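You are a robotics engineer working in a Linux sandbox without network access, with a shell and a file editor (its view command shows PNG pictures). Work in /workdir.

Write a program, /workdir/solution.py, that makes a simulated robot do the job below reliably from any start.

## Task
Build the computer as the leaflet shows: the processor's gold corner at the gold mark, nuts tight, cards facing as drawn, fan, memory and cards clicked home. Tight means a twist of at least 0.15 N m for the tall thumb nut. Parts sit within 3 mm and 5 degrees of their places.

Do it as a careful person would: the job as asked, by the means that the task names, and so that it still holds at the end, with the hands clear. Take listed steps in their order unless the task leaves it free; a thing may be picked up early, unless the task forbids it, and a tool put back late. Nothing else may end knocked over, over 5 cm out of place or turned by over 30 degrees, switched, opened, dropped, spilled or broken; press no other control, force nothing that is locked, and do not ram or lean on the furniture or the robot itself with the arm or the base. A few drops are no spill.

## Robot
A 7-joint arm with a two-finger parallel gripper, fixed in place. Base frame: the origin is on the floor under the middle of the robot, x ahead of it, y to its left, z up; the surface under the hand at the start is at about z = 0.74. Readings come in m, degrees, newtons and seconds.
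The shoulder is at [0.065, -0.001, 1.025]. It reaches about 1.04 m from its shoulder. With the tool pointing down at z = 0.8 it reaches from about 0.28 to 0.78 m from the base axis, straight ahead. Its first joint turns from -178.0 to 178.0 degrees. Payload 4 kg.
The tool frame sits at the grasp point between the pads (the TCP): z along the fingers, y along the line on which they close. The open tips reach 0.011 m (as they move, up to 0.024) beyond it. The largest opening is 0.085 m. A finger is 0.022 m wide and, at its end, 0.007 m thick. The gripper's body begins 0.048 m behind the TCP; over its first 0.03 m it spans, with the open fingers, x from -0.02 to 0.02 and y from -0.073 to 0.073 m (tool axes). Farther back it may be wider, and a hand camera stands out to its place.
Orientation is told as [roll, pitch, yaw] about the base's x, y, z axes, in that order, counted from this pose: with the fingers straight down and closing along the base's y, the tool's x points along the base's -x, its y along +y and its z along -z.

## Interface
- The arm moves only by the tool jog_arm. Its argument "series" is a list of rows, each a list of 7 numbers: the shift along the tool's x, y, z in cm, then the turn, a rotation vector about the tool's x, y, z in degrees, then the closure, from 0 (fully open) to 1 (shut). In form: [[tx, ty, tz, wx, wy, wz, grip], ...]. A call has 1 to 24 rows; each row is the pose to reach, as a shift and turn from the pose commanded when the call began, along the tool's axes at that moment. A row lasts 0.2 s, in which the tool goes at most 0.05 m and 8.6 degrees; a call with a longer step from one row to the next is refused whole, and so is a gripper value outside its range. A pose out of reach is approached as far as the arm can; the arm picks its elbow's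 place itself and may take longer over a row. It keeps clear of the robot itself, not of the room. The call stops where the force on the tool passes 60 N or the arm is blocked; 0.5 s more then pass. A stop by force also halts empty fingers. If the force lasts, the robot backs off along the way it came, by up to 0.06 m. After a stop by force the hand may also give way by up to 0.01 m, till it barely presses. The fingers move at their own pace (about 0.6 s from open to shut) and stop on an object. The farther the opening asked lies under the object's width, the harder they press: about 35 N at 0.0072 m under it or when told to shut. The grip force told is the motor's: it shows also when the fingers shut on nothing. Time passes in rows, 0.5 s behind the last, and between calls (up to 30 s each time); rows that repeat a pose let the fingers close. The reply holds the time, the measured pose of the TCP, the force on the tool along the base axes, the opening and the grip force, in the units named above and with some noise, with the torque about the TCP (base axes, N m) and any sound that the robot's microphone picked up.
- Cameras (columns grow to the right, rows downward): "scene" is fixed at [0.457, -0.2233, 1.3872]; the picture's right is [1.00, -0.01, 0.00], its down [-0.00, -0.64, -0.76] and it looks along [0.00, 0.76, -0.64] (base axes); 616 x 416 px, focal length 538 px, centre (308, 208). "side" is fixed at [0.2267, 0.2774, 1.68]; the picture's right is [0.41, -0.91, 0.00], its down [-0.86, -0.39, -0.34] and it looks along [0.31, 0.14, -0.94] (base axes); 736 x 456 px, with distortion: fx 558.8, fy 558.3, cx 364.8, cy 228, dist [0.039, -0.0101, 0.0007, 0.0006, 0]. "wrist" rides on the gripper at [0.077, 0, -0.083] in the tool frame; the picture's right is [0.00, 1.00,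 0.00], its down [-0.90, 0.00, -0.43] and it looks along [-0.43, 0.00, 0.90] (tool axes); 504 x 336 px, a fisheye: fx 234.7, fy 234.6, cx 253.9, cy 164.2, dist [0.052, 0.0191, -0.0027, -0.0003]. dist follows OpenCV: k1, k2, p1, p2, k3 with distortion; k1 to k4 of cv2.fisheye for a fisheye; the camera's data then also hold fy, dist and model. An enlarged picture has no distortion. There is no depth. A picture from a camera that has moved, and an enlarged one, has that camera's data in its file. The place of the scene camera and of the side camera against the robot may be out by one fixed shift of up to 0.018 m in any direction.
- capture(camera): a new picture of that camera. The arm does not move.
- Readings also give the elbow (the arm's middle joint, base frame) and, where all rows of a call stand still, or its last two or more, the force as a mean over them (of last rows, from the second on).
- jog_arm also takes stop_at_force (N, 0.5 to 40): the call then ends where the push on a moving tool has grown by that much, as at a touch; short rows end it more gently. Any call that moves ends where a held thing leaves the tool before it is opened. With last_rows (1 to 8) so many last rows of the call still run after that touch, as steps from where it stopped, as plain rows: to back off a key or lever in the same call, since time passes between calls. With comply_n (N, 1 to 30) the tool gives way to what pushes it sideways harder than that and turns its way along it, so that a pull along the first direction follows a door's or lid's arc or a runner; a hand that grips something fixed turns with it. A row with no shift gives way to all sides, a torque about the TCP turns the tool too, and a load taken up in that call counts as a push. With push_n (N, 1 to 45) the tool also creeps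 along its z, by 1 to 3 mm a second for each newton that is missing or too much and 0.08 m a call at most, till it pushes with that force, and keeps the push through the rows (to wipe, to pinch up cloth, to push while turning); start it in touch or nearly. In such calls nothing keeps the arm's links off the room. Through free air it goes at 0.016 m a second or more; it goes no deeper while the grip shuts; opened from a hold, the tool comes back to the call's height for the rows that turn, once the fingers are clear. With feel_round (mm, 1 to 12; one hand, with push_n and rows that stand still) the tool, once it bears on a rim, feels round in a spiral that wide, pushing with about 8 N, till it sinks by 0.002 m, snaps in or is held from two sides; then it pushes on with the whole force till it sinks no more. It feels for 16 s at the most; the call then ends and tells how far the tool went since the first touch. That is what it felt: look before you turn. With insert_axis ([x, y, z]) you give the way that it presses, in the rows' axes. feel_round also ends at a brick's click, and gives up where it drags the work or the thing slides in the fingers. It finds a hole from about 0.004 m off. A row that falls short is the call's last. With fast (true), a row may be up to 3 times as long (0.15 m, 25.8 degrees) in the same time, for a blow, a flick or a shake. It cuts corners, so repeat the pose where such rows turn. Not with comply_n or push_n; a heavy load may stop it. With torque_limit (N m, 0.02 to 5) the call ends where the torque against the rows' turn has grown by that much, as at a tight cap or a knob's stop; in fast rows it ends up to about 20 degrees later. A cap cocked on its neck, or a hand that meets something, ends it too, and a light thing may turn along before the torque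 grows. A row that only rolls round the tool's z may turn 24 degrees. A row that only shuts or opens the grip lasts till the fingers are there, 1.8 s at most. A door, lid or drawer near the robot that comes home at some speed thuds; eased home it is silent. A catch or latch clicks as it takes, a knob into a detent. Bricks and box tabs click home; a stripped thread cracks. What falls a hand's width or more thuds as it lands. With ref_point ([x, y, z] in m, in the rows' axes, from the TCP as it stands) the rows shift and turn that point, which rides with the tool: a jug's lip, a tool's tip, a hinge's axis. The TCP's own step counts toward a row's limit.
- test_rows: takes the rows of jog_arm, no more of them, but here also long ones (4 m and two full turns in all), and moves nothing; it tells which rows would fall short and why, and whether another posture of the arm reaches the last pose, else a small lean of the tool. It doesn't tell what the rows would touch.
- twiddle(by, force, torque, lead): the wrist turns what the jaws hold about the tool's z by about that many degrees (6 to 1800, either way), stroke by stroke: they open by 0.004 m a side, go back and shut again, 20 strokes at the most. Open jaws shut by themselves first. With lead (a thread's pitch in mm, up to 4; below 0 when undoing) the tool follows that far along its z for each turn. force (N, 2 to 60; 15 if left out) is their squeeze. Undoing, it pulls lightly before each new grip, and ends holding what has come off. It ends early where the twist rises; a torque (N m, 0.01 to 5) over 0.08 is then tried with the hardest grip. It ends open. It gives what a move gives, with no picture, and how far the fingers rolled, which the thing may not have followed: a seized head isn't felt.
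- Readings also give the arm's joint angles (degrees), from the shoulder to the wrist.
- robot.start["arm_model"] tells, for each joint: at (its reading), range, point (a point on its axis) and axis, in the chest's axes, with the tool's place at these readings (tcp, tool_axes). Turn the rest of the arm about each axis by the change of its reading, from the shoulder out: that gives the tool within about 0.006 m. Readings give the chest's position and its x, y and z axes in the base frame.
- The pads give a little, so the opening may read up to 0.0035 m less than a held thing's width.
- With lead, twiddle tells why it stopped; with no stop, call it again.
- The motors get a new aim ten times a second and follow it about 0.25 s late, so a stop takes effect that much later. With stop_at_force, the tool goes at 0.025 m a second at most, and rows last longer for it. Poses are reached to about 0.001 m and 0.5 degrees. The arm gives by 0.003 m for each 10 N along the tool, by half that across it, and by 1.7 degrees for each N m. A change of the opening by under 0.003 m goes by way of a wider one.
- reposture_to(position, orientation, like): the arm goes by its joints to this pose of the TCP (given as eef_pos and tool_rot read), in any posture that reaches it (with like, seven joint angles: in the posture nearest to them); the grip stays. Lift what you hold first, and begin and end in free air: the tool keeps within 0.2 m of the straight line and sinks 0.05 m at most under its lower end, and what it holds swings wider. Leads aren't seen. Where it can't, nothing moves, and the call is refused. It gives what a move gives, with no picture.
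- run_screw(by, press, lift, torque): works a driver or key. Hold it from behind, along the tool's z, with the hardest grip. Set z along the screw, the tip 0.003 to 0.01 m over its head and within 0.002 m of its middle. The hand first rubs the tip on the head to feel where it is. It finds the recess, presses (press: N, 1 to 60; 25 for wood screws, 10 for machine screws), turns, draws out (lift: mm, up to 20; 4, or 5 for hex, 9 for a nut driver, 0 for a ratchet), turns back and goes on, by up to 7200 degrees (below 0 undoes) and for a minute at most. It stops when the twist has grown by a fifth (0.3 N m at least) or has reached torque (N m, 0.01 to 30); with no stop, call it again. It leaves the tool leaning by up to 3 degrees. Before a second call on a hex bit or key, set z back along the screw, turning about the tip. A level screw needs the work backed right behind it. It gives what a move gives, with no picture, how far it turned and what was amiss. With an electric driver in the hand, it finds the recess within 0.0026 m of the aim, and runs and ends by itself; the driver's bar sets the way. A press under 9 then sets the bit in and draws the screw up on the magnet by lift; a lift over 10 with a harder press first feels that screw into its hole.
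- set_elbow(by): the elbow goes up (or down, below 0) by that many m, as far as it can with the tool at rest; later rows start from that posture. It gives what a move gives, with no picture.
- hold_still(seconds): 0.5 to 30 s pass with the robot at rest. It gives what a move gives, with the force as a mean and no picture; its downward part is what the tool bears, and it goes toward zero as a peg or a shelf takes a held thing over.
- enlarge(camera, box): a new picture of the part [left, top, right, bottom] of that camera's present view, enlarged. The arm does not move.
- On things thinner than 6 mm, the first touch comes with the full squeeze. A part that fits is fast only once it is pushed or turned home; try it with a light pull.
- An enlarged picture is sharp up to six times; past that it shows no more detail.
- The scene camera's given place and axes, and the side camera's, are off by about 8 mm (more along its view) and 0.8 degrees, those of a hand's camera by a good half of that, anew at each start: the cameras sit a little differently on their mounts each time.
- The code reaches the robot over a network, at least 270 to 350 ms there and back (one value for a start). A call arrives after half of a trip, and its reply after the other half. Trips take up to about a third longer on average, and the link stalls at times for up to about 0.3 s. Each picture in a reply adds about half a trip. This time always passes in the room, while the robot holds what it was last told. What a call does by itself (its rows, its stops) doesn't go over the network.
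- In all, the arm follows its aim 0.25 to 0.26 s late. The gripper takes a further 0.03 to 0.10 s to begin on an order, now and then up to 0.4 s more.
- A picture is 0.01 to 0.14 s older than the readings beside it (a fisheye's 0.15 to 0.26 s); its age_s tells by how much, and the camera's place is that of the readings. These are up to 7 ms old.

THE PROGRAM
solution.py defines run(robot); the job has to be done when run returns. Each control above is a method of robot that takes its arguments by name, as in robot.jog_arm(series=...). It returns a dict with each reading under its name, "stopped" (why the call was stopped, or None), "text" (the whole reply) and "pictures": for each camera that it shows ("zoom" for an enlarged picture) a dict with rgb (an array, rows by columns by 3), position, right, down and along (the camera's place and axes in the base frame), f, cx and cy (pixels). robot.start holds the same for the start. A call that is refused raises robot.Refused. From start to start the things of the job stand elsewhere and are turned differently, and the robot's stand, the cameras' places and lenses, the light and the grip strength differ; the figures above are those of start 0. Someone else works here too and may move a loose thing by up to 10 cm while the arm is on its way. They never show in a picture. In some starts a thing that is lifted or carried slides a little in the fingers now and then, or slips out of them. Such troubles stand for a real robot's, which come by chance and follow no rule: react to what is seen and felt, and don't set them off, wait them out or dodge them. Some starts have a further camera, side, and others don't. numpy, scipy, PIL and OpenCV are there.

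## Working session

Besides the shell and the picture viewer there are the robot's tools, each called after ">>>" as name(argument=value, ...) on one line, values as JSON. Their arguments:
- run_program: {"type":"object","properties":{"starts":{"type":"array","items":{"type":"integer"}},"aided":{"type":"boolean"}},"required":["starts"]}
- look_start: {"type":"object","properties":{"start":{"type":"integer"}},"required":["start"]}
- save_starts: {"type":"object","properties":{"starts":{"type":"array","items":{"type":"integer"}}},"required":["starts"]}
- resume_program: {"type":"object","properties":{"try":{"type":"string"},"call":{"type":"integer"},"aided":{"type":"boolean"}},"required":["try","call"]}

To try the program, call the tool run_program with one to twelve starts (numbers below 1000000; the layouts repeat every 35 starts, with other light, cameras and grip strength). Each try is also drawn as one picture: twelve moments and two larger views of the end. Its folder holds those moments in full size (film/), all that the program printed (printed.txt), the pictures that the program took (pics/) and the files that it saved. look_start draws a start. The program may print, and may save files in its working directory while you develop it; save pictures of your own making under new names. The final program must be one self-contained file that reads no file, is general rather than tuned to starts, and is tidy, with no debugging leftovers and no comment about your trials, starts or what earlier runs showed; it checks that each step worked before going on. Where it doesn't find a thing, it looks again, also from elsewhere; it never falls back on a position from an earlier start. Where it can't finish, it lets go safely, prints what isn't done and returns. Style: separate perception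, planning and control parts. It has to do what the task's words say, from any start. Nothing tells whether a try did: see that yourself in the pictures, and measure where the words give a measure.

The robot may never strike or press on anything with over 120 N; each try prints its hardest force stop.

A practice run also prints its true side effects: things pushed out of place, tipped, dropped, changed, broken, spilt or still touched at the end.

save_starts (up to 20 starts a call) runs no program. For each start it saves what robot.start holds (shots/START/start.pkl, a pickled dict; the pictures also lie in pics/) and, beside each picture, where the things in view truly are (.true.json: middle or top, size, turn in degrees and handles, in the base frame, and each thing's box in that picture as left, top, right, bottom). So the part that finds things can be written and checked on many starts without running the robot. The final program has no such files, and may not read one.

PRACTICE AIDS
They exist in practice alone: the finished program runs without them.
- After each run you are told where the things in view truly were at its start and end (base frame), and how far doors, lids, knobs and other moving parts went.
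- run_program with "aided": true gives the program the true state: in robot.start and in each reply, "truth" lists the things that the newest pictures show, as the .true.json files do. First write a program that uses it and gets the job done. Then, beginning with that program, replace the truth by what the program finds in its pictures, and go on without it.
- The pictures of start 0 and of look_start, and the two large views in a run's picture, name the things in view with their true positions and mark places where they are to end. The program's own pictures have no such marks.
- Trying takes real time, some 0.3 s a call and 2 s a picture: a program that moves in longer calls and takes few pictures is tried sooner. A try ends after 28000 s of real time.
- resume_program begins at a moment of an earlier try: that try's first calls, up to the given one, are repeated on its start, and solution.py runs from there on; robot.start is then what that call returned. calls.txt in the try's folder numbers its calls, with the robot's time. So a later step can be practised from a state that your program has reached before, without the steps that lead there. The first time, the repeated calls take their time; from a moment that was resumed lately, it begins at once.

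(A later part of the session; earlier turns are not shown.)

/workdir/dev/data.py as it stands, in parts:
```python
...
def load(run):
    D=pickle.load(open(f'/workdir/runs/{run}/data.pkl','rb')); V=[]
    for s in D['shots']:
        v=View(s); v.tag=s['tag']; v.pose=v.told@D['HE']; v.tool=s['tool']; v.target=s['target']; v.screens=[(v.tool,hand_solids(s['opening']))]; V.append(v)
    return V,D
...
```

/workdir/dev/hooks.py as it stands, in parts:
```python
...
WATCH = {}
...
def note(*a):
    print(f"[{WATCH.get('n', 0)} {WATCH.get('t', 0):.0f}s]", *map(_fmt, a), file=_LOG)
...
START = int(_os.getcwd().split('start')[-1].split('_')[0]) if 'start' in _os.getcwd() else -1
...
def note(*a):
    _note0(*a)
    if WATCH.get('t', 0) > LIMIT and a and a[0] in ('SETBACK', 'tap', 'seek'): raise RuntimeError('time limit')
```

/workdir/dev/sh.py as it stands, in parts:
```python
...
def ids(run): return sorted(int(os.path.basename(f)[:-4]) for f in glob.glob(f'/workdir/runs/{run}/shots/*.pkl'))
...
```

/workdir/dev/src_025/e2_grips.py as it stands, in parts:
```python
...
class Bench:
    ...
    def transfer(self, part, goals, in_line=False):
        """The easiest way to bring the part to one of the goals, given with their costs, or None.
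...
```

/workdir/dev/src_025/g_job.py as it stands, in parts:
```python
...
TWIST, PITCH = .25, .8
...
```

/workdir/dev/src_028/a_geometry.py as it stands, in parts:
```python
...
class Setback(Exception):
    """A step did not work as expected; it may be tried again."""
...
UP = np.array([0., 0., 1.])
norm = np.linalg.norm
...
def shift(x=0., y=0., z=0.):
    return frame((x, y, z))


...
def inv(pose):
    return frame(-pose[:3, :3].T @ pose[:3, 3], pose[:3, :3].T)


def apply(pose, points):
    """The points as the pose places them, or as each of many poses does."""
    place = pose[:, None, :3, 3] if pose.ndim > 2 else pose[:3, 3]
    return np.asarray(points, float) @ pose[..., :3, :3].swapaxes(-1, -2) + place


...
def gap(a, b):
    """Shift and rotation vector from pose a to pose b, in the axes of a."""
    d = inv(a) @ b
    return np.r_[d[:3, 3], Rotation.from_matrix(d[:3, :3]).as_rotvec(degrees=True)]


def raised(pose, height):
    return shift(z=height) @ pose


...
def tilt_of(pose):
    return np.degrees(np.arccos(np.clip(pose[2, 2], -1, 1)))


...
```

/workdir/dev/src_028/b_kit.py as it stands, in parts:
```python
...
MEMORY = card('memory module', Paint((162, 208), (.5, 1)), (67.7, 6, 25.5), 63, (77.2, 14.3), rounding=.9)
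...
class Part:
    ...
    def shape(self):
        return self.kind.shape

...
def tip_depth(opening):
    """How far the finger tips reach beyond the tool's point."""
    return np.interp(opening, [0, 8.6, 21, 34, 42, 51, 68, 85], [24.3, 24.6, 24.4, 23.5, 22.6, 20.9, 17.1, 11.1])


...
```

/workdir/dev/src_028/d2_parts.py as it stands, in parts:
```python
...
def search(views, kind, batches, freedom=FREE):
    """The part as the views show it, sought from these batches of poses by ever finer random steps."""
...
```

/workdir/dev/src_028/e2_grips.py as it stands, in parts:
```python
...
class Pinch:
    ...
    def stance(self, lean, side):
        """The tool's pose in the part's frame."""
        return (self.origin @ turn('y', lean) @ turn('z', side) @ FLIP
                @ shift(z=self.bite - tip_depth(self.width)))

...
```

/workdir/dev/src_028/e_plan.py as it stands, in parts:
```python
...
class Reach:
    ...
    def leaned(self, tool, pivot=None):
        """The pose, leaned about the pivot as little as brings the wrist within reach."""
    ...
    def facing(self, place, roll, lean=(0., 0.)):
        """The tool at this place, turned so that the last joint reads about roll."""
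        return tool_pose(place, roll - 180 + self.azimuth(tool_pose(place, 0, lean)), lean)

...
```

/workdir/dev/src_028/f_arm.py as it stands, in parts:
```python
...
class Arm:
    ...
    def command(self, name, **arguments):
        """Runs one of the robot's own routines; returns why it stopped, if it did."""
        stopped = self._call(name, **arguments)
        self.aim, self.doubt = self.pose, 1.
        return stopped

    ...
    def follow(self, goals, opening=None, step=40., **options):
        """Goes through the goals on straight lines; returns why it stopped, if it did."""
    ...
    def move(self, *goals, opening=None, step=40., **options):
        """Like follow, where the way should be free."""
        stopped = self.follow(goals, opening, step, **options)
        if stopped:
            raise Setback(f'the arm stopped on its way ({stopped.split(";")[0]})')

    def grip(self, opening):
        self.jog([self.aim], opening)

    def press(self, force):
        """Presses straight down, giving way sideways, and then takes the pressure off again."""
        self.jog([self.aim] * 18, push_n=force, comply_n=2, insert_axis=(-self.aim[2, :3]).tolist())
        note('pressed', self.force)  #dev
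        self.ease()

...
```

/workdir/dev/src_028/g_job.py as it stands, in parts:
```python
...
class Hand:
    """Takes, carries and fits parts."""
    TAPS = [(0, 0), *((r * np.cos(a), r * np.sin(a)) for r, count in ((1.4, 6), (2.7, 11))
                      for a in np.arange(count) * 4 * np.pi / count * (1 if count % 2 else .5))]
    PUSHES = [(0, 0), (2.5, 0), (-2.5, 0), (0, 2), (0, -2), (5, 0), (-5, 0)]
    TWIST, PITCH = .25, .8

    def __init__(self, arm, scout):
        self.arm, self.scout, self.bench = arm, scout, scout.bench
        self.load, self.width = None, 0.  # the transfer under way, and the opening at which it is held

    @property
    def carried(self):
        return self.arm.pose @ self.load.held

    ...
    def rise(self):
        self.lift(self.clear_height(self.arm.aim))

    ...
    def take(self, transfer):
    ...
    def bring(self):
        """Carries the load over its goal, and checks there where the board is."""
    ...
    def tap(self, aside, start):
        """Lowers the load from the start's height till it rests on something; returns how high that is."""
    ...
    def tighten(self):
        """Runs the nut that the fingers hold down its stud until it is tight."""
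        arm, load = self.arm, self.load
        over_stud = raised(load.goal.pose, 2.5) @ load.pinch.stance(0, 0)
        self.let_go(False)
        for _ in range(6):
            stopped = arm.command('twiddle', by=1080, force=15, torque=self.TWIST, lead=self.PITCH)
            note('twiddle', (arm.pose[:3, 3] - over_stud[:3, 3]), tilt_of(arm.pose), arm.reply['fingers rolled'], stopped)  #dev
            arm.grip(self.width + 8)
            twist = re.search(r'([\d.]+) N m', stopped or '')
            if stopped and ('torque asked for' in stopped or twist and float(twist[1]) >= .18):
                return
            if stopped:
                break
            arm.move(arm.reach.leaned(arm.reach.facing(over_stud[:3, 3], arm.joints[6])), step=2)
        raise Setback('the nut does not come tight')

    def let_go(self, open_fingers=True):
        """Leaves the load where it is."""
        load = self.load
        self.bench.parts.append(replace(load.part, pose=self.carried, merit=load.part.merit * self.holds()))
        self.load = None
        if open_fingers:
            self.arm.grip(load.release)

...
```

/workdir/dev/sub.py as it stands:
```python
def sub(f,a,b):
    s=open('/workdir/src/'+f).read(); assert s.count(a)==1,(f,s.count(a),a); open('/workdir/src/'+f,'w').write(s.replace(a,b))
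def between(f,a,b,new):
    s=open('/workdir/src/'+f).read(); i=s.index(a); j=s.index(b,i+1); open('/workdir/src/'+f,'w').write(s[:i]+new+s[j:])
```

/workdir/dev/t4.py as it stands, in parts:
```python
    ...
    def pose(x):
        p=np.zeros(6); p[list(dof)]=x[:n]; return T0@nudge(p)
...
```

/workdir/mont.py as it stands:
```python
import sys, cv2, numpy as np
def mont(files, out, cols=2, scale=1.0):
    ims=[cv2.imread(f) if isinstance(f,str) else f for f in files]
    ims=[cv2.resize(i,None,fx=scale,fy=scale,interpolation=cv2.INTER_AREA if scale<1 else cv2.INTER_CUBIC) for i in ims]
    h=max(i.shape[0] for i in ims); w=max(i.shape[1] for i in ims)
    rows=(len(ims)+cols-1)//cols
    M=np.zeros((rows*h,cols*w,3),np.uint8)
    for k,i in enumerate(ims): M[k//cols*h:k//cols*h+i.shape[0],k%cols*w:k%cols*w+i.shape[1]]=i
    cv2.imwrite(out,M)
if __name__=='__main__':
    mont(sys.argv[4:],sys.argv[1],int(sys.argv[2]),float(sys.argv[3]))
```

```bash
cd /workdir/dev; python - <<'E'
from sub import *
between('g_job.py','''        over_stud = raised(load.goal.pose, 2.5)''','''        raise Setback('the nut does not come tight')''','''        on_stud = load.goal.pose @ load.pinch.stance(0, 0)
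        self.let_go(False)
        for twist, height in self.TWISTS:
            stopped = arm.command('twiddle', by=1080, force=15, torque=twist, lead=self.PITCH)
            note('twiddle', (arm.pose[:3, 3] - on_stud[:3, 3]), tilt_of(arm.pose), arm.reply['fingers rolled'], stopped)  #dev
            arm.grip(self.width + 8)
            felt = re.search(r'([\\d.]+) N m', stopped or '')
            if stopped and ('torque asked for' in stopped or felt and float(felt[1]) >= .18):
                return
            if stopped:
                break
            arm.move(arm.reach.leaned(arm.reach.facing(on_stud[:3, 3] + height * UP, arm.joints[6])), step=2)
''')
sub('g_job.py','''    TWIST, PITCH = .25, .8
''','''    PITCH = .8
    TWISTS = [(.25, 2.5), (.25, 0), (.25, -1), (.21, -1), (.19, -1), (.18, -1)]  # N m, and the next grip's height
''')
E
cat > ../exp/push.py <<'E'

WATCH['go on'] = True
def choose(steps): return steps[7:11]
def truth(hand, tag):
    r = hand.scout.robot.capture(camera='wrist'); g = WATCH['goal']
    T = [t for t in r['truth'] if 'memory' in t['name']]
    if not T: return note('  TRUE', tag, None)
    t = min(T, key=lambda t: norm(1000 * np.array(t['centre']) - g))
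    note('  TRUE', tag, 1000 * np.array(t['centre']) - g, 'tilt', t['tilt'], t['size'])
def deliver(self, transfer):
    arm = self.arm
    if not transfer.goal.is_seat: return _deliver(self, transfer)
    k = WATCH['k'] = WATCH.get('k', -1) + 1
    self.take(transfer); self.bring(); arm.sounds = ''
    WATCH['goal'] = apply(transfer.goal.pose, MEMORY.shape.middle)
    self.tap((0, 0), max(9.5, self.height() - 5.5))
    truth(self, 'tapped')
    F = (20, 14, 8, 33)[(k + START) % 4]
    arm.press(F); note('force', F, 'height', self.height()); truth(self, 'pressed')
    self.let_go(); truth(self, 'released')
    part = self.bench.parts[-1]
    part.pose, part.seated = transfer.goal.pose, True
    if 'snap' not in arm.sounds:
        top = apply(part.pose, part.kind.foot * [1, 1, 0])
        tip = [-11 * np.clip(arm.aim[2, 0] / .07, -1, 1), 0, tip_depth(0)]
        on_top = shift(*top - apply(arm.aim, tip)) @ arm.aim
        arm.move(raised(arm.aim, on_top[2, 3] + 14 - arm.aim[2, 3]), step=4)
        arm.move(raised(on_top, 14), opening=0, step=4); arm.grip(0); truth(self, 'over')
        arm.follow([raised(on_top, -3)], step=.5, stop_at_force=3.5)
        note('touch', gap(on_top, arm.pose))
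        arm.press(36); note('after', gap(on_top, arm.pose), arm.opening); truth(self, 'thumbed')
    self.rise()
_deliver, Hand.deliver = Hand.deliver, deliver
E
cd ..; python build.py dev exp/push.py
```

```text
1796 lines
```

>>> run_program(starts=[143,156,163,140], aided=true)

```text
start 143: the program ran to its end; ended at 505 s after 239 calls; force stops 0; side effects: none; picture: runs/029_start143/film.png
truly, at the start (base frame, m): main board middle [0.419, 0.395, 0.769], turned -46.0 degrees; processor middle [0.259, 0.344, 0.764], turned -42.0 degrees; heat sink middle [0.183, 0.443, 0.766], turned -49.0 degrees; tall thumb nut middle [0.097, 0.608, 0.749], turned 35.0 degrees; tall thumb nut middle [0.252, 0.515, 0.772], turned -61.0 degrees; tall thumb nut middle [0.238, 0.599, 0.772], turned -125.0 degrees; tall thumb nut middle [0.299, 0.583, 0.772], turned -35.0 degrees; orange fan middle [0.32, 0.277, 0.758], turned -41.0 degrees; memory module middle [0.567, 0.337, 0.767], turned -46.0 degrees; memory module middle [0.593, 0.311, 0.767], turned -46.0 degrees; memory module middle [0.619, 0.285, 0.767], turned -46.0 degrees; memory module middle [0.645, 0.258, 0.767], turned -46.0 degrees; red graphics card middle [0.536, 0.236, 0.78], turned -46.0 degrees; blue flash drive middle [0.466, 0.133, 0.773], turned -46.0 degrees; yellow sound card middle [0.487, 0.2, 0.774], turned -46.0 degrees; purple radio card middle [0.405, 0.193, 0.77], turned -46.0 degrees
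truly, at the end (base frame, m): main board middle [0.419, 0.395, 0.769], turned -46.0 degrees; processor middle [0.259, 0.344, 0.764], turned -42.0 degrees; heat sink middle [0.182, 0.443, 0.766], turned -49.0 degrees; tall thumb nut middle [0.097, 0.608, 0.749], turned 35.0 degrees; tall thumb nut middle [0.252, 0.515, 0.772], turned -61.0 degrees; tall thumb nut middle [0.238, 0.598, 0.772], turned -125.0 degrees; tall thumb nut middle [0.299, 0.583, 0.772], turned -35.0 degrees; orange fan middle [0.32, 0.277, 0.758], turned -41.0 degrees; memory module middle [0.396, 0.465, 0.786], turned -46.0 degrees; memory module middle [0.379, 0.482, 0.785], turned -46.0 degrees; memory module middle [0.488, 0.371, 0.786], turned -46.0 degrees; memory module middle [0.505, 0.354, 0.785], turned -45.0 degrees; red graphics card middle [0.536, 0.235, 0.78], turned -46.0 degrees; blue flash drive middle [0.466, 0.133, 0.773], turned -46.0 degrees; yellow sound card middle [0.487, 0.2, 0.774], turned -46.0 degrees; purple radio card middle [0.405, 0.192, 0.77], turned -46.0 degrees
time 504.3 calls 239 cpu 81
The computer is built.

start 156: the program ran to its end; ended at 922 s after 414 calls; force stops 0; side effects: none; picture: runs/029_start156/film.png
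truly, at the start (base frame, m): main board middle [0.413, 0.407, 0.769], turned -45.0 degrees; processor middle [0.254, 0.354, 0.764], turned -41.0 degrees; heat sink middle [0.215, 0.655, 0.762], turned 95.0 degrees; tall thumb nut middle [0.235, 0.537, 0.772], turned 172.0 degrees; tall thumb nut middle [0.258, 0.499, 0.772], turned -45.0 degrees; tall thumb nut middle [0.3, 0.609, 0.772], turned -112.0 degrees; tall thumb nut middle [0.383, 0.567, 0.772], turned 7.0 degrees; orange fan middle [0.316, 0.288, 0.758], turned -40.0 degrees; memory module middle [0.562, 0.35, 0.767], turned -45.0 degrees; memory module middle [0.588, 0.324, 0.767], turned -45.0 degrees; memory module middle [0.614, 0.298, 0.767], turned -45.0 degrees; memory module middle [0.641, 0.272, 0.767], turned -45.0 degrees; red graphics card middle [0.532, 0.248, 0.78], turned -45.0 degrees; blue flash drive middle [0.463, 0.145, 0.773], turned -45.0 degrees; yellow sound card middle [0.484, 0.212, 0.774], turned -45.0 degrees; purple radio card middle [0.402, 0.204, 0.77], turned -45.0 degrees
truly, at the end (base frame, m): main board middle [0.413, 0.407, 0.769], turned -45.0 degrees; processor middle [0.254, 0.354, 0.764], turned -41.0 degrees; heat sink middle [0.215, 0.655, 0.762], turned 95.0 degrees; tall thumb nut middle [0.235, 0.537, 0.772], turned 172.0 degrees; tall thumb nut middle [0.258, 0.498, 0.772], turned -45.0 degrees; tall thumb nut middle [0.3, 0.609, 0.772], turned -112.0 degrees; tall thumb nut middle [0.383, 0.567, 0.772], turned 7.0 degrees; orange fan middle [0.316, 0.288, 0.758], turned -40.0 degrees; memory module middle [0.391, 0.476, 0.789], turned -45.0 degrees; memory module middle [0.373, 0.493, 0.785], turned -45.0 degrees; memory module middle [0.483, 0.383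, 0.785], turned -45.0 degrees; memory module middle [0.5, 0.366, 0.785], turned -45.0 degrees; red graphics card middle [0.532, 0.248, 0.78], turned -45.0 degrees; blue flash drive middle [0.463, 0.145, 0.773], turned -45.0 degrees; yellow sound card middle [0.483, 0.212, 0.774], turned -45.0 degrees; purple radio card middle [0.401, 0.204, 0.77], turned -45.0 degrees
Setback with the memory module: the part slipped out of the fingers.
Setback with the memory module: the memory module has moved.
Setback with the memory module: the memory module has moved.
Setback with the memory module: the memory module does not go into its place.
time 921.7 calls 414 cpu 100
The computer is built.

start 163: the program ran to its end; ended at 493 s after 222 calls; force stops 0; side effects: none; picture: runs/029_start163/film.png
truly, at the start (base frame, m): main board middle [0.555, 0.336, 0.769], turned -45.0 degrees; processor middle [0.396, 0.283, 0.764], turned -41.0 degrees; heat sink middle [0.33, 0.582, 0.761], turned -159.0 degrees; tall thumb nut middle [0.36, 0.48, 0.772], turned 171.0 degrees; tall thumb nut middle [0.4, 0.428, 0.772], turned -45.0 degrees; tall thumb nut middle [0.433, 0.493, 0.772], turned 73.0 degrees; tall thumb nut middle [0.512, 0.52, 0.772], turned 132.0 degrees; orange fan middle [0.457, 0.217, 0.758], turned -40.0 degrees; memory module middle [0.704, 0.279, 0.767], turned -45.0 degrees; memory module middle [0.73, 0.253, 0.767], turned -45.0 degrees; memory module middle [0.756, 0.227, 0.767], turned -45.0 degrees; memory module middle [0.782, 0.201, 0.767], turned -45.0 degrees; red graphics card middle [0.674, 0.177, 0.78], turned -45.0 degrees; blue flash drive middle [0.605, 0.074, 0.773], turned -45.0 degrees; yellow sound card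 middle [0.625, 0.141, 0.774], turned -45.0 degrees; purple radio card middle [0.543, 0.133, 0.77], turned -45.0 degrees
truly, at the end (base frame, m): main board middle [0.555, 0.336, 0.769], turned -45.0 degrees; processor middle [0.396, 0.283, 0.764], turned -41.0 degrees; heat sink middle [0.329, 0.582, 0.761], turned -159.0 degrees; tall thumb nut middle [0.36, 0.48, 0.772], turned 171.0 degrees; tall thumb nut middle [0.399, 0.428, 0.772], turned -45.0 degrees; tall thumb nut middle [0.433, 0.493, 0.772], turned 73.0 degrees; tall thumb nut middle [0.512, 0.52, 0.772], turned 132.0 degrees; orange fan middle [0.457, 0.217, 0.758], turned -40.0 degrees; memory module middle [0.531, 0.405, 0.786], turned -45.0 degrees; memory module middle [0.514, 0.422, 0.786], turned -45.0 degrees; memory module middle [0.624, 0.312, 0.786], turned -45.0 degrees; memory module middle [0.641, 0.295, 0.785], turned -45.0 degrees; red graphics card middle [0.673, 0.177, 0.78], turned -45.0 degrees; blue flash drive middle [0.604, 0.074, 0.773], turned -45.0 degrees; yellow sound card middle [0.625, 0.141, 0.774], turned -45.0 degrees; purple radio card middle [0.543, 0.133, 0.77], turned -45.0 degrees
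time 491.9 calls 222 cpu 77
The computer is built.

start 140: the program ran to its end; ended at 500 s after 236 calls; force stops 0; side effects: none; picture: runs/029_start140/film.png
truly, at the start (base frame, m): main board middle [0.517, 0.429, 0.769], turned -45.0 degrees; processor middle [0.358, 0.377, 0.764], turned -41.0 degrees; heat sink middle [0.378, 0.702, 0.765], turned -157.0 degrees; tall thumb nut middle [0.376, 0.566, 0.772], turned 18.0 degrees; tall thumb nut middle [0.362, 0.522, 0.772], turned -45.0 degrees; tall thumb nut middle [0.446, 0.644, 0.772], turned 76.0 degrees; tall thumb nut middle [0.43, 0.576, 0.772], turned 142.0 degrees; orange fan middle [0.419, 0.311, 0.758], turned -40.0 degrees; memory module middle [0.666, 0.371, 0.767], turned -45.0 degrees; memory module middle [0.692, 0.345, 0.767], turned -45.0 degrees; memory module middle [0.718, 0.319, 0.767], turned -45.0 degrees; memory module middle [0.744, 0.293, 0.767], turned -45.0 degrees; red graphics card middle [0.635, 0.269, 0.78], turned -45.0 degrees; blue flash drive middle [0.566, 0.167, 0.773], turned -45.0 degrees; yellow sound card middle [0.586, 0.234, 0.774], turned -45.0 degrees; purple radio card middle [0.504, 0.226, 0.77], turned -45.0 degrees
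truly, at the end (base frame, m): main board middle [0.517, 0.429, 0.769], turned -45.0 degrees; processor middle [0.358, 0.376, 0.764], turned -41.0 degrees; heat sink middle [0.377, 0.702, 0.765], turned -157.0 degrees; tall thumb nut middle [0.376, 0.566, 0.772], turned 18.0 degrees; tall thumb nut middle [0.362, 0.521, 0.772], turned -45.0 degrees; tall thumb nut middle [0.446, 0.644, 0.772], turned 76.0 degrees; tall thumb nut middle [0.43, 0.576, 0.772], turned 142.0 degrees; orange fan middle [0.419, 0.31, 0.758], turned -40.0 degrees; memory module middle [0.494, 0.498, 0.786], turned -45.0 degrees; memory module middle [0.477, 0.515, 0.785], turned -45.0 degrees; memory module middle [0.586, 0.404, 0.786], turned -46.0 degrees; memory module middle [0.603, 0.387, 0.786], turned -46.0 degrees; red graphics card middle [0.635, 0.269, 0.78], turned -45.0 degrees; blue flash drive middle [0.565, 0.167, 0.773], turned -45.0 degrees; yellow sound card middle [0.586, 0.234, 0.774], turned -45.0 degrees; purple radio card middle [0.504, 0.226, 0.77], turned -45.0 degrees
time 499.0 calls 236 cpu 94
The computer is built.
```

```bash
cd /workdir; for s in 143 163 140 156; do echo == $s; grep "TRUE\|force\|snap\|touch\|after\|pressed\|SETB\|== mem" runs/029_start$s/log.txt | sed 's/\[0.0[0-9]*, .*//; s/^\[[0-9]* [0-9]*s\] *//' | tr '\n' '|' | sed 's/== memory module|/\n/g; s/TRUE //g; s/  */ /g'; echo; done
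```

```text
== 143

tapped [0.7 0.8 4.4] tilt 0 |pressed [-1.9 -1.8 27. ]|force 33 height -6.50|pressed [0.7 0.8 1.4] tilt 2 |released [0.7 0.8 1.4] tilt 2 |over [0.7 0.8 1.4] tilt 2 |touch [ 0. -0.1 -1.8 0. -0. 0. ]|heard snap|pressed [-1.9 -1.8 31.3]|after [-0.8 -0.1 0.2 0.1 -0.7 0.2] 0.00|thumbed [ 0.7 0.8 -0.6] tilt 0 |
tapped [0.6 0.5 6.4] tilt 0 |pressed [-1.6 -1.6 17.1]|force 20 height 1.20|pressed [0.6 0.5 1.4] tilt 2 |released [0.6 0.5 1.4] tilt 3 |over [0.6 0.5 1.4] tilt 3 |touch [ 0.3 -0.3 -1.8 0. -0. -0. ]|heard snap|pressed [-1.1 -1.8 31.5]|after [ 0.6 0.1 0.2 -0.2 -1.8 -0.1] 0.10|thumbed [ 0.6 0.5 -0.6] tilt 1 |
tapped [1.3 0.8 4.4] tilt 0 |pressed [-1.8 -1.1 12.7]|force 14 height 2.50|pressed [1.3 0.8 2.4] tilt 1 |released [1.3 0.8 2.4] tilt 2 |over [1.3 0.8 2.4] tilt 2 |touch [ 0.5 -0. -2.7 0. 0. 0. ]|heard snap|pressed [-1.4 -0.3 31.2]|after [-1.3 -0.4 -0.1 0.3 -2. 0.1] 0.10|thumbed [ 0.3 0.8 -0.6] tilt 0 |
tapped [0.5 1. 4.4] tilt 0 |pressed [-1.5 -0.9 7.2]|force 8 height 3.40|pressed [1.5 1. 3.4] tilt 0 |released [1.5 1. 3.4] tilt 0 |over [1.5 1. 3.4] tilt 0 |touch [ 0.1 0.2 -2.9 0. 0. 0. ]|heard snap|pressed [-1.1 -0.7 31.1]|after [-2. 0.8 -0.1 -0. -1.7 -0.2] 0.00|thumbed [ 0.5 0. -0.6] tilt 1 |
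== 163

tapped [ 0.3 -0.3 3.7] tilt 0 |heard snap|pressed [-2.4 -2. 26.5]|force 33 height -6.40|pressed [ 0.3 0.7 -0.3] tilt 1 |released [ 0.3 -0.3 -0.3] tilt 1 |
tapped [ 0.2 -0.6 3.7] tilt 0 |heard snap|pressed [-2. -1.7 17.3]|force 20 height -1.20|pressed [ 0.2 -0.6 -0.3] tilt 1 |released [ 0.2 -0.6 -0.3] tilt 0 |
tapped [-0.2 -0. 3.7] tilt 0 |pressed [-1.4 -1.6 12.5]|force 14 height 2.80|pressed [ 0.8 -0. 1.7] tilt 0 |released [ 0.8 -0. 1.7] tilt 1 |over [ 0.8 -0. 1.7] tilt 1 |touch [ 0.5 0.1 -2.1 0. 0. 0. ]|heard snap|pressed [-1.3 -1. 30.2]|after [ 1. 0.9 2.2 0.4 -4.7 0.1] 0.00|thumbed [-0.2 -0. -1.3] tilt 1 |
tapped [0.3 0.1 5.7] tilt 0 |pressed [-0.5 -1.8 6.7]|force 8 height 3.02|pressed [1.3 0.1 2.7] tilt 0 |released [1.3 0.1 2.7] tilt 0 |over [1.3 0.1 2.7] tilt 0 |touch [ 0.5 0. -2.4 0. -0. 0. ]|heard snap|pressed [-1.9 -1.3 29.7]|after [ 0.9 0.2 1.9 0.1 -3.2 0.3] 0.20|thumbed [ 0.3 0.1 -1.3] tilt 0 |
== 140

tapped [0.3 1. 4.2] tilt 0 |pressed [-2.1 -2.3 17.3]|force 20 height 1.30|pressed [0.3 1. 1.2] tilt 3 |released [ 0.3 -0. 1.2] tilt 3 |over [ 0.3 -0. 1.2] tilt 3 |touch [-0.2 0.1 -1.8 0.1 0.2 0. ]|heard snap|pressed [-1.7 -1.5 30.3]|after [-1.6 0.2 0.2 0.3 -2.1 -0. ] 0.10|thumbed [ 0.3 -0. -0.8] tilt 0 |
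tapped [0. 0.8 4.2] tilt 0 |pressed [-0.7 -1.5 12.2]|force 14 height 3.01|pressed [0. 0.8 2.2] tilt 1 |released [0. 0.8 2.2] tilt 1 |over [0. 0.8 2.2] tilt 1 |touch [ 0.2 0.5 -2.1 0. 0. 0. ]|heard snap|pressed [-0.7 -1.7 30. ]|after [-0. -0.1 1.5 -0.6 -4.3 -0.4] 0.00|thumbed [ 0. -0.2 -0.8] tilt 0 |
tapped [0.5 1. 4.2] tilt 0 |pressed [-2. 0.5 7. ]|force 8 height 3.51|pressed [0.5 1. 3.2] tilt 0 |released [0.5 1. 3.2] tilt 1 |over [0.5 1. 3.2] tilt 1 |touch [ 0.9 -0.2 -2.8 -0. -0.1 -0. ]|heard snap|pressed [-1.1 -1.3 30. ]|after [-0.5 -0. 1.5 -0.2 -4.4 0.1] 0.00|thumbed [-0.5 -0. -0.8] tilt 1 |
tapped [0.6 1.1 4.2] tilt 0 |heard snap|pressed [-2.9 -2. 26.9]|force 33 height -3.27|pressed [-0.4 0.1 0.2] tilt 0 |released [-0.4 0.1 0.2] tilt 0 |
== 156

tapped [0.5 0.2 4.8] tilt 0 |pressed [-1.5 -2.1 17.6]|force 20 height 0.90|pressed [-0.5 0.2 1.8] tilt 2 |released [-0.5 0.2 1.8] tilt 2 |over [-0.5 0.2 1.8] tilt 2 |touch [ 0.6 -0.5 -1.5 -0.1 0. -0. ]|heard snap|pressed [-1.8 -1.8 31.1]|after [-1.7 0.1 -0.4 0.2 -1.5 -0.1] 0.00|thumbed [ 0.5 0.2 -0.2] tilt 0 |
SETBACK the part slipped out of the fingers|SETBACK the memory module has moved|SETBACK the memory module has moved|SETBACK the memory module does not go into its place|tapped [0.2 1.2 4.8] tilt 0 |pressed [-1.5 -0.8 7.3]|force 8 height 3.50|pressed [0.2 1.2 3.8] tilt 0 |released [0.2 1.2 3.8] tilt 1 |over [0.2 1.2 3.8] tilt 1 |touch [-0.7 -0.2 -3.7 0. 0. 0. ]|heard snap|pressed [-2. -1.7 30.7]|after [-3.7 -0.9 -0.1 0.1 -1.8 0.3] 0.30|thumbed [ 0.2 0.2 -0.2] tilt 1 |
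tapped [1.3 1.5 4.8] tilt 0 |pressed [-2.3 -2.4 26.9]|force 33 height -6.00|pressed [0.3 0.5 2.8] tilt 2 |released [0.3 0.5 2.8] tilt 2 |over [0.3 0.5 2.8] tilt 2 |touch [-0.2 -0.4 -2.5 0. -0.1 0. ]|heard snap|pressed [-2. -2. 31.]|after [-2.4 0.3 -0.4 -0.3 -1.3 0.1] 0.10|thumbed [ 0.3 0.5 -0.2] tilt 0 |
tapped [-0.1 0.7 4.8] tilt 0 |pressed [-1.8 -1.5 17.5]|force 20 height 1.40|pressed [-0.1 0.7 1.8] tilt 2 |released [-0.1 0.7 1.8] tilt 3 |over [-0.1 0.7 1.8] tilt 3 |touch [ 0.1 0.3 -2.5 0. -0.1 -0. ]|heard snap|pressed [-2.2 -1.2 31.1]|after [-1. -1.2 -0.3 0.4 -1.7 0. ] 0.10|thumbed [-0.1 0.7 -0.2] tilt 1 |
```

```bash
cd /workdir; grep -v "ease\|TRUE\|board" runs/029_start156/log.txt | sed -n '22,90p' | cut -c1-175
```

```text
[58 152s] grip [ 0.2  0.6  0.1  0.1  0.1 -0.1] [ 0.3  0.1 -0.4  0.2  0.2 -0.1] 6.00 21.40 [-0.3  0.4  0.2]
[63 161s]   in hand memory [ 1.3 -0.1 -0.1] tilt 0 0.10
[65 168s] tap [0 0] [-0.6  0.2  4.3 -0.1 -0.1 -0.3] [ 1.1  1.2 -0.1]
[67 173s] pressed [-1.5 -2.1 17.6]
[72 180s] force 20 height 0.90
[81 196s] touch [ 0.6 -0.5 -1.5 -0.1  0.  -0. ]
[82 200s]   heard snap
[82 200s] pressed [-1.8 -1.8 31.1]
[88 209s] after [-1.7  0.1 -0.4  0.2 -1.5 -0.1] 0.00
[97 227s] confirm memory module [ 0.4 -0.  -0.3] 1.22 0.72
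[97 227s] == memory module
[103 240s] measure memory module 0.74 [-0.1  0.1  0.1] 0.69 1.61
[103 240s]   true off [ 0.1 -0.4  0.2] tilt 0.00 0
[103 240s] plan 0 lean 0.00 0.00 to [-90.1  31.9] 0.00 area 337.50
[106 249s] hover [-0.1  0.   0. ] 0.92 0.86
[108 255s] grip [-1.  -0.1  0.1  0.1 -0.  -0.1] [-0.9 -0.1 -0.1  0.1  0.1 -0.1] 5.90 22.00 [0.1 0.  0.1]
[111 263s]   stopped jog_arm stopped in row 13: the held thing left the tool; the commanded pose is now the measured one
[111 263s] SETBACK the part slipped out of the fingers
[118 279s] seek memory module [-12.  -72.9] 0.30 83.72
[124 293s] measure memory module 0.20 [ 6.2 18.5  0.8] 92.71 0.49
[124 293s] seek memory module [-68.2  30.1] 0.25 0.00
[130 308s] measure memory module 0.46 [ 17.6  -7.3 -10.6] 36.47 15.36
[136 320s] measure memory module 0.42 [ 0.   0.3 -0.5] 37.45 14.91
[136 320s]   true off [ 0.2 -0.2 -1.4] tilt 37.45 37
[136 320s] plan 1 lean 17.45 20.00 to [181.9  65.2] 0.00 area 41.50
[139 328s] hover [0. 0. 0.] 0.00 0.03
[139 328s] SETBACK the memory module has moved
[152 355s] measure memory module 0.41 [-0.1 -0.1  0.4] 36.60 15.35
[152 355s]   true off [ 0.1 -0.3 -0.9] tilt 36.60 37
[152 355s] plan 1 lean 16.60 20.00 to [181.9  65.2] 0.00 area 41.50
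[155 362s] hover [0. 0. 0.] 0.00 0.03
[155 362s] SETBACK the memory module has moved
[162 376s] measure memory module 0.42 [-0.3 -0.  -0.2] 38.58 15.19
[162 376s]   true off [-0.3 -0.4 -1.1] tilt 38.58 37
[162 376s] plan 1 lean 18.58 20.00 to [181.9  65.2] 0.00 area 29.50
[165 385s] hover [ 0.5  0.2 -0.3] 0.91 0.51
[167 390s] grip [-0.9  0.3  0.  -0.   0.   0.3] [-0.9  3.3 -2.6 -0.2 -0.2 -0.3] 68.50 23.10 [-5.  -4.5  4.5]
[173 406s] tap [0 0] [-0.8  0.6  4.8 -0.1 -0.   0. ] [-0.9 -0.1  0.7]
[176 412s] tap [1.4 0. ] [ 1.9 -0.8  5.9 -0.1 -0.   0. ] [0.1 1.1 0.7]
[179 419s] tap [0.7 1.2] [ 0.6  1.8  4.2  0.4  0.2 -0. ] [-0.5  0.9  0.4]
[182 425s] tap [-0.7  1.2] [-0.8  1.3  3.3 -0.1 -0.   0. ] [ 1.2  0.8 -0.3]
[185 433s] tap [-1.4  0. ] [-1.3  0.3  5.1 -0.1  0.  -0.1] [-0.5  0.   1.4]
[188 439s] tap [-0.7 -1.2] [-1.1 -1.8  5.9 -0.1  0.  -0.1] [-0.3 -0.9  1.5]
[191 445s] tap [ 0.7 -1.2] [ 0.8 -1.   6.  -0.1  0.  -0.1] [0.4 0.  0.5]
[194 453s] tap [2.7 0. ] [ 2.9  0.6  4.6 -0.1  0.  -0.1] [-0.5  0.2  0.1]
[197 459s] tap [1.1 2.5] [ 1.7  2.2  4.7 -0.1 -0.   0. ] [ 1.1 -0.4  1.1]
[200 467s] tap [-1.8  2. ] [-1.3  1.7  4.5  0.3  0.2 -0. ] [-0.5  0.7  1.3]
[203 474s] tap [-2.6 -0.8] [-2.4 -0.8  5.8 -0.1 -0.   0. ] [ 0.2 -0.3  0.9]
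[206 480s] tap [-0.4 -2.7] [-1.  -3.   5.7 -0.1 -0.   0. ] [-0.6  0.3  0.7]
[209 487s] tap [ 2.3 -1.5] [ 3.2 -2.2  6.   0.1 -0.3  0.1] [-0.5  0.3  0.2]
[212 494s] tap [2.3 1.5] [ 1.8  2.3  4.6 -0.1  0.1 -0.1] [0.1 1.1 0.4]
[215 501s] tap [-0.4  2.7] [-0.5  2.1  4.6 -0.1  0.1 -0.1] [-0.5 -0.7  0.9]
[218 507s] tap [-2.6  0.8] [-2.   1.1  5.   0.  -0.1  0.1] [0.4 0.5 0.2]
[221 514s] tap [-1.8 -2. ] [-2.  -2.2  5.8  0.  -0.1  0.1] [ 0.1 -0.4  0.5]
[224 521s] tap [ 1.1 -2.5] [ 1.3 -2.8  5.7  0.   0.   0.1] [-0.1  0.3  1.3]
[225 523s] SETBACK the memory module does not go into its place
[231 540s] tap [0 0] [-0.1 -0.8 -0.5  0.1 -0.2  0.3] [-0.2 -0.9  0.9]
[247 573s] measure memory module 0.47 [ 0.2 -0.4 -0.1] 42.76 14.60
[247 573s]   true off [-0.5  0.  -0.7] tilt 42.76 41
[247 573s] plan 1 lean 7.77 35.00 to [181.9  65.2] 0.00 area 32.00
[250 581s] hover [ 0.5  0.3 -0.4] 0.73 0.48
[252 586s] grip [-0.3 -0.6 -0.7  0.1 -0.3 -0. ] [-0.3 -0.7 -0.9  0.3  0.  -0. ] 67.80 23.10 [-0.2  0.   0.1]
[258 604s] tap [0 0] [-0.  -0.   0.1  0.1  0.2  0.1] [0.3 0.4 0.4]
[267 621s] measure memory module 0.70 [-0.3 -0.4  0.2] 0.50 1.70
[267 621s]   true off [-0.3 -0.6  0.2] tilt 0.00 0
[267 621s] plan 0 lean 0.00 0.00 to [-90.1  32.1] 0.00 area 337.50
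[270 630s] hover [-0.1 -0.3  0. ] 0.94 0.85
[272 636s] grip [-0.2 -0.8 -0.5 -0.1 -0.1 -0. ] [-0.1 -0.4 -0.9 -0.1  0.  -0. ] 5.90 21.40 [ 0.4 -0.2  0. ]
[277 646s]   in hand memory [ 1.2 -0.3 -0.3] tilt 0 0.14
```

```bash
cd /workdir/dev; cat > t45.py <<'E'
from sh import *
run=sys.argv[1]; name=sys.argv[2]; at=np.array(eval(sys.argv[3])); last=None
for n in ids(run):
    S=pickle.load(open(f'/workdir/runs/{run}/shots/{n}.pkl','rb')); T=[t for t in S['truth'] or () if name in t['name']]
    P=[(apply(inv(S['board']),1000*np.array(t['centre'])),t['tilt']) for t in T]; P=[p for p in P if norm(p[0][:2]-at)<12]
    if P and (last is None or norm(P[0][0]-last)>1.5): print(n,P[0]); last=P[0][0]
E
python t45.py 029_start156 memory "(-66,32)"; grep -v "ease\|board" ../runs/029_start156/log.txt | awk -F'[][ ]' '$2>=272' | cut -c1-150 | grep -n "heard\|stopped\|confirm\|== \|touch\|after"
```

```text
63 (array([-66.6,  34.8,  49.5]), 0)
93 (array([-65.8,  32.5,  34.5]), 0)
237 (array([-68. ,  33.4,  38.5]), 6)
306 (array([-64.6,  33.7,  38.5]), 7)
9:[294 680s] touch [-0.7 -0.2 -3.7  0.   0.   0. ]
10:[295 684s]   heard snap
12:[301 693s] after [-3.7 -0.9 -0.1  0.1 -1.8  0.3] 0.30
14:[310 710s] confirm memory module [ 0.3  0.2 -0.4] 0.65 0.76
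15:[310 710s] == memory module
28:[348 787s] touch [-0.2 -0.4 -2.5  0.  -0.1  0. ]
29:[349 792s]   heard snap
31:[354 799s] after [-2.4  0.3 -0.4 -0.3 -1.3  0.1] 0.10
33:[363 817s] confirm memory module [ 0.2 -0.1 -0.2] 0.49 0.73
34:[363 817s] == memory module
47:[398 890s] touch [ 0.1  0.3 -2.5  0.  -0.1 -0. ]
48:[399 895s]   heard snap
50:[405 904s] after [-1.  -1.2 -0.3  0.4 -1.7  0. ] 0.10
52:[414 922s] confirm memory module [ 0.3  0.3 -0.3] 0.29 0.73
```

```bash
cd /workdir/dev; cat > t46.py <<'E'
from sh import *
run=sys.argv[1]; name=sys.argv[2]; a,b=map(int,sys.argv[3:5])
for n in ids(run):
  if a<=n<=b:
    S=pickle.load(open(f'/workdir/runs/{run}/shots/{n}.pkl','rb')); T=[t for t in S['truth'] or () if name in t['name']]
    print(n,[(apply(inv(S['board']),1000*np.array(t['centre'])).round().tolist(),t['tilt']) for t in T], [(k[:3],apply(inv(S['board']),P[:3,3]).round().tolist(),s) for k,P,s,m in S['parts'] if name in k and s])
E
python t46.py 029_start156 memory 95 240 | cut -c1-220; sed -n 106,114p ../runs/029_start156/calls.txt;  grep -n "^\[2[23][0-9] " ../runs/029_start156/log.txt | cut -c1-150
```

```text
95 [([-66.0, 33.0, 35.0], 0), ([182.0, 65.0, 17.0], 0), ([218.0, 65.0, 17.0], 0), ([256.0, 66.0, 17.0], 0)] [('mem', [-66.0, 32.0, 50.0], True)]
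97 [([-66.0, 33.0, 35.0], 0), ([182.0, 65.0, 17.0], 0), ([218.0, 65.0, 17.0], 0), ([256.0, 66.0, 17.0], 0)] [('mem', [-66.0, 32.0, 50.0], True)]
99 [([-66.0, 33.0, 35.0], 0), ([182.0, 66.0, 17.0], 0), ([218.0, 66.0, 17.0], 0), ([256.0, 66.0, 17.0], 0)] [('mem', [-66.0, 32.0, 50.0], True)]
101 [([-66.0, 33.0, 35.0], 0), ([182.0, 66.0, 17.0], 0), ([218.0, 66.0, 17.0], 0), ([256.0, 66.0, 17.0], 0)] [('mem', [-66.0, 32.0, 50.0], True)]
103 [([-66.0, 33.0, 35.0], 0), ([182.0, 66.0, 17.0], 0), ([218.0, 66.0, 17.0], 0), ([256.0, 66.0, 17.0], 0)] [('mem', [-66.0, 32.0, 50.0], True)]
106 [([-66.0, 33.0, 35.0], 0), ([182.0, 66.0, 17.0], 0), ([218.0, 66.0, 17.0], 0), ([256.0, 66.0, 17.0], 0)] [('mem', [-66.0, 32.0, 50.0], True)]
114 [([-66.0, 33.0, 35.0], 0), ([-51.0, 38.0, 32.0], 37), ([218.0, 66.0, 17.0], 0), ([256.0, 66.0, 17.0], 0)] [('mem', [-66.0, 32.0, 50.0], True)]
116 [([-66.0, 33.0, 35.0], 0), ([-51.0, 38.0, 32.0], 37), ([218.0, 66.0, 17.0], 0), ([256.0, 66.0, 17.0], 0)] [('mem', [-66.0, 32.0, 50.0], True)]
118 [([-66.0, 33.0, 35.0], 0), ([-51.0, 38.0, 32.0], 37), ([218.0, 66.0, 17.0], 0), ([256.0, 66.0, 17.0], 0)] [('mem', [-66.0, 32.0, 50.0], True)]
120 [([-66.0, 33.0, 35.0], 0), ([-51.0, 38.0, 32.0], 37), ([218.0, 66.0, 17.0], 0), ([256.0, 66.0, 17.0], 0)] [('mem', [-66.0, 32.0, 50.0], True)]
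122 [([-66.0, 33.0, 35.0], 0), ([-51.0, 38.0, 32.0], 37), ([218.0, 66.0, 17.0], 0), ([256.0, 66.0, 17.0], 0)] [('mem', [-66.0, 32.0, 50.0], True)]
124 [([-66.0, 33.0, 35.0], 0), ([-51.0, 38.0, 32.0], 37), ([218.0, 66.0, 17.0], 0), ([256.0, 66.0, 17.0], 0)] [('mem', [-66.0, 32.0, 50.0], True)]
126 [([-66.0, 33.0, 35.0], 0), ([-51.0, 38.0, 32.0], 37), ([218.0, 66.0, 17.0], 0), ([256.0, 66.0, 17.0], 0)] [('mem', [-66.0, 32.0, 50.0], True)]
128 [([-66.0, 33.0, 35.0], 0), ([-51.0, 38.0, 32.0], 37), ([218.0, 66.0, 17.0], 0), ([256.0, 66.0, 17.0], 0)] [('mem', [-66.0, 32.0, 50.0], True)]
130 [([-66.0, 33.0, 35.0], 0), ([-51.0, 38.0, 32.0], 37), ([218.0, 66.0, 17.0], 0), ([256.0, 66.0, 17.0], 0)] [('mem', [-66.0, 32.0, 50.0], True)]
132 [([-66.0, 33.0, 35.0], 0), ([-51.0, 38.0, 32.0], 37), ([218.0, 66.0, 17.0], 0), ([256.0, 66.0, 17.0], 0)] [('mem', [-66.0, 32.0, 50.0], True)]
134 [([-66.0, 33.0, 35.0], 0), ([-51.0, 38.0, 32.0], 37), ([218.0, 66.0, 17.0], 0), ([256.0, 66.0, 17.0], 0)] [('mem', [-66.0, 32.0, 50.0], True)]
136 [([-66.0, 33.0, 35.0], 0), ([-51.0, 38.0, 32.0], 37), ([218.0, 66.0, 17.0], 0), ([256.0, 66.0, 17.0], 0)] [('mem', [-66.0, 32.0, 50.0], True)]
139 [([-66.0, 33.0, 35.0], 0), ([-51.0, 38.0, 32.0], 37), ([218.0, 66.0, 17.0], 0), ([256.0, 66.0, 17.0], 0)] [('mem', [-66.0, 32.0, 50.0], True)]
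142 [([-66.0, 33.0, 35.0], 0), ([-51.0, 38.0, 32.0], 37), ([218.0, 66.0, 17.0], 0), ([256.0, 66.0, 17.0], 0)] [('mem', [-66.0, 32.0, 50.0], True)]
144 [([-66.0, 33.0, 35.0], 0), ([-51.0, 38.0, 32.0], 37), ([218.0, 66.0, 17.0], 0), ([256.0, 66.0, 17.0], 0)] [('mem', [-66.0, 32.0, 50.0], True)]
146 [([-66.0, 33.0, 35.0], 0), ([-51.0, 38.0, 32.0], 37), ([218.0, 66.0, 17.0], 0), ([256.0, 66.0, 17.0], 0)] [('mem', [-66.0, 32.0, 50.0], True)]
148 [([-66.0, 33.0, 35.0], 0), ([-51.0, 38.0, 32.0], 37), ([218.0, 65.0, 17.0], 0), ([256.0, 66.0, 17.0], 0)] [('mem', [-66.0, 32.0, 50.0], True)]
150 [([-66.0, 33.0, 35.0], 0), ([-51.0, 38.0, 32.0], 37), ([218.0, 65.0, 17.0], 0), ([256.0, 66.0, 17.0], 0)] [('mem', [-66.0, 32.0, 50.0], True)]
152 [([-66.0, 33.0, 35.0], 0), ([-51.0, 38.0, 32.0], 37), ([218.0, 65.0, 17.0], 0), ([256.0, 66.0, 17.0], 0)] [('mem', [-66.0, 32.0, 50.0], True)]
155 [([-66.0, 33.0, 35.0], 0), ([-51.0, 38.0, 32.0], 37), ([218.0, 65.0, 17.0], 0), ([256.0, 66.0, 17.0], 0)] [('mem', [-66.0, 32.0, 50.0], True)]
158 [([-66.0, 33.0, 35.0], 0), ([-51.0, 38.0, 32.0], 37), ([218.0, 65.0, 17.0], 0), ([256.0, 66.0, 17.0], 0)] [('mem', [-66.0, 32.0, 50.0], True)]
160 [([-66.0, 33.0, 35.0], 0), ([-51.0, 38.0, 32.0], 37), ([218.0, 65.0, 17.0], 0), ([256.0, 66.0, 17.0], 0)] [('mem', [-66.0, 32.0, 50.0], True)]
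162 [([-66.0, 33.0, 35.0], 0), ([-51.0, 38.0, 32.0], 37), ([218.0, 65.0, 17.0], 0), ([256.0, 66.0, 17.0], 0)] [('mem', [-66.0, 32.0, 50.0], True)]
165 [([-66.0, 33.0, 35.0], 0), ([-51.0, 38.0, 32.0], 37), ([218.0, 65.0, 17.0], 0), ([256.0, 66.0, 17.0], 0)] [('mem', [-66.0, 32.0, 50.0], True)]
237 [([-68.0, 33.0, 39.0], 6), ([-50.0, 37.0, 31.0], 41), ([218.0, 65.0, 17.0], 0), ([256.0, 66.0, 17.0], 0)] [('mem', [-66.0, 32.0, 50.0], True)]
239 [([-68.0, 33.0, 39.0], 6), ([-50.0, 37.0, 31.0], 41), ([218.0, 65.0, 17.0], 0), ([256.0, 66.0, 17.0], 0)] [('mem', [-66.0, 32.0, 50.0], True)]
106 249.5 s enlarge
107 253.6 s jog_arm
108 254.9 s jog_arm
109 257.3 s jog_arm
110 259.2 s jog_arm
111 263.0 s jog_arm
112 265.6 s jog_arm
113 270.2 s jog_arm
114 270.6 s enlarge
94:[221 514s] tap [-1.8 -2. ] [-2.  -2.2  5.8  0.  -0.1  0.1] [ 0.1 -0.4  0.5]
95:[224 521s] tap [ 1.1 -2.5] [ 1.3 -2.8  5.7  0.   0.   0.1] [-0.1  0.3  1.3]
96:[225 523s] SETBACK the memory module does not go into its place
97:[231 540s] tap [0 0] [-0.1 -0.8 -0.5  0.1 -0.2  0.3] [-0.2 -0.9  0.9]
```

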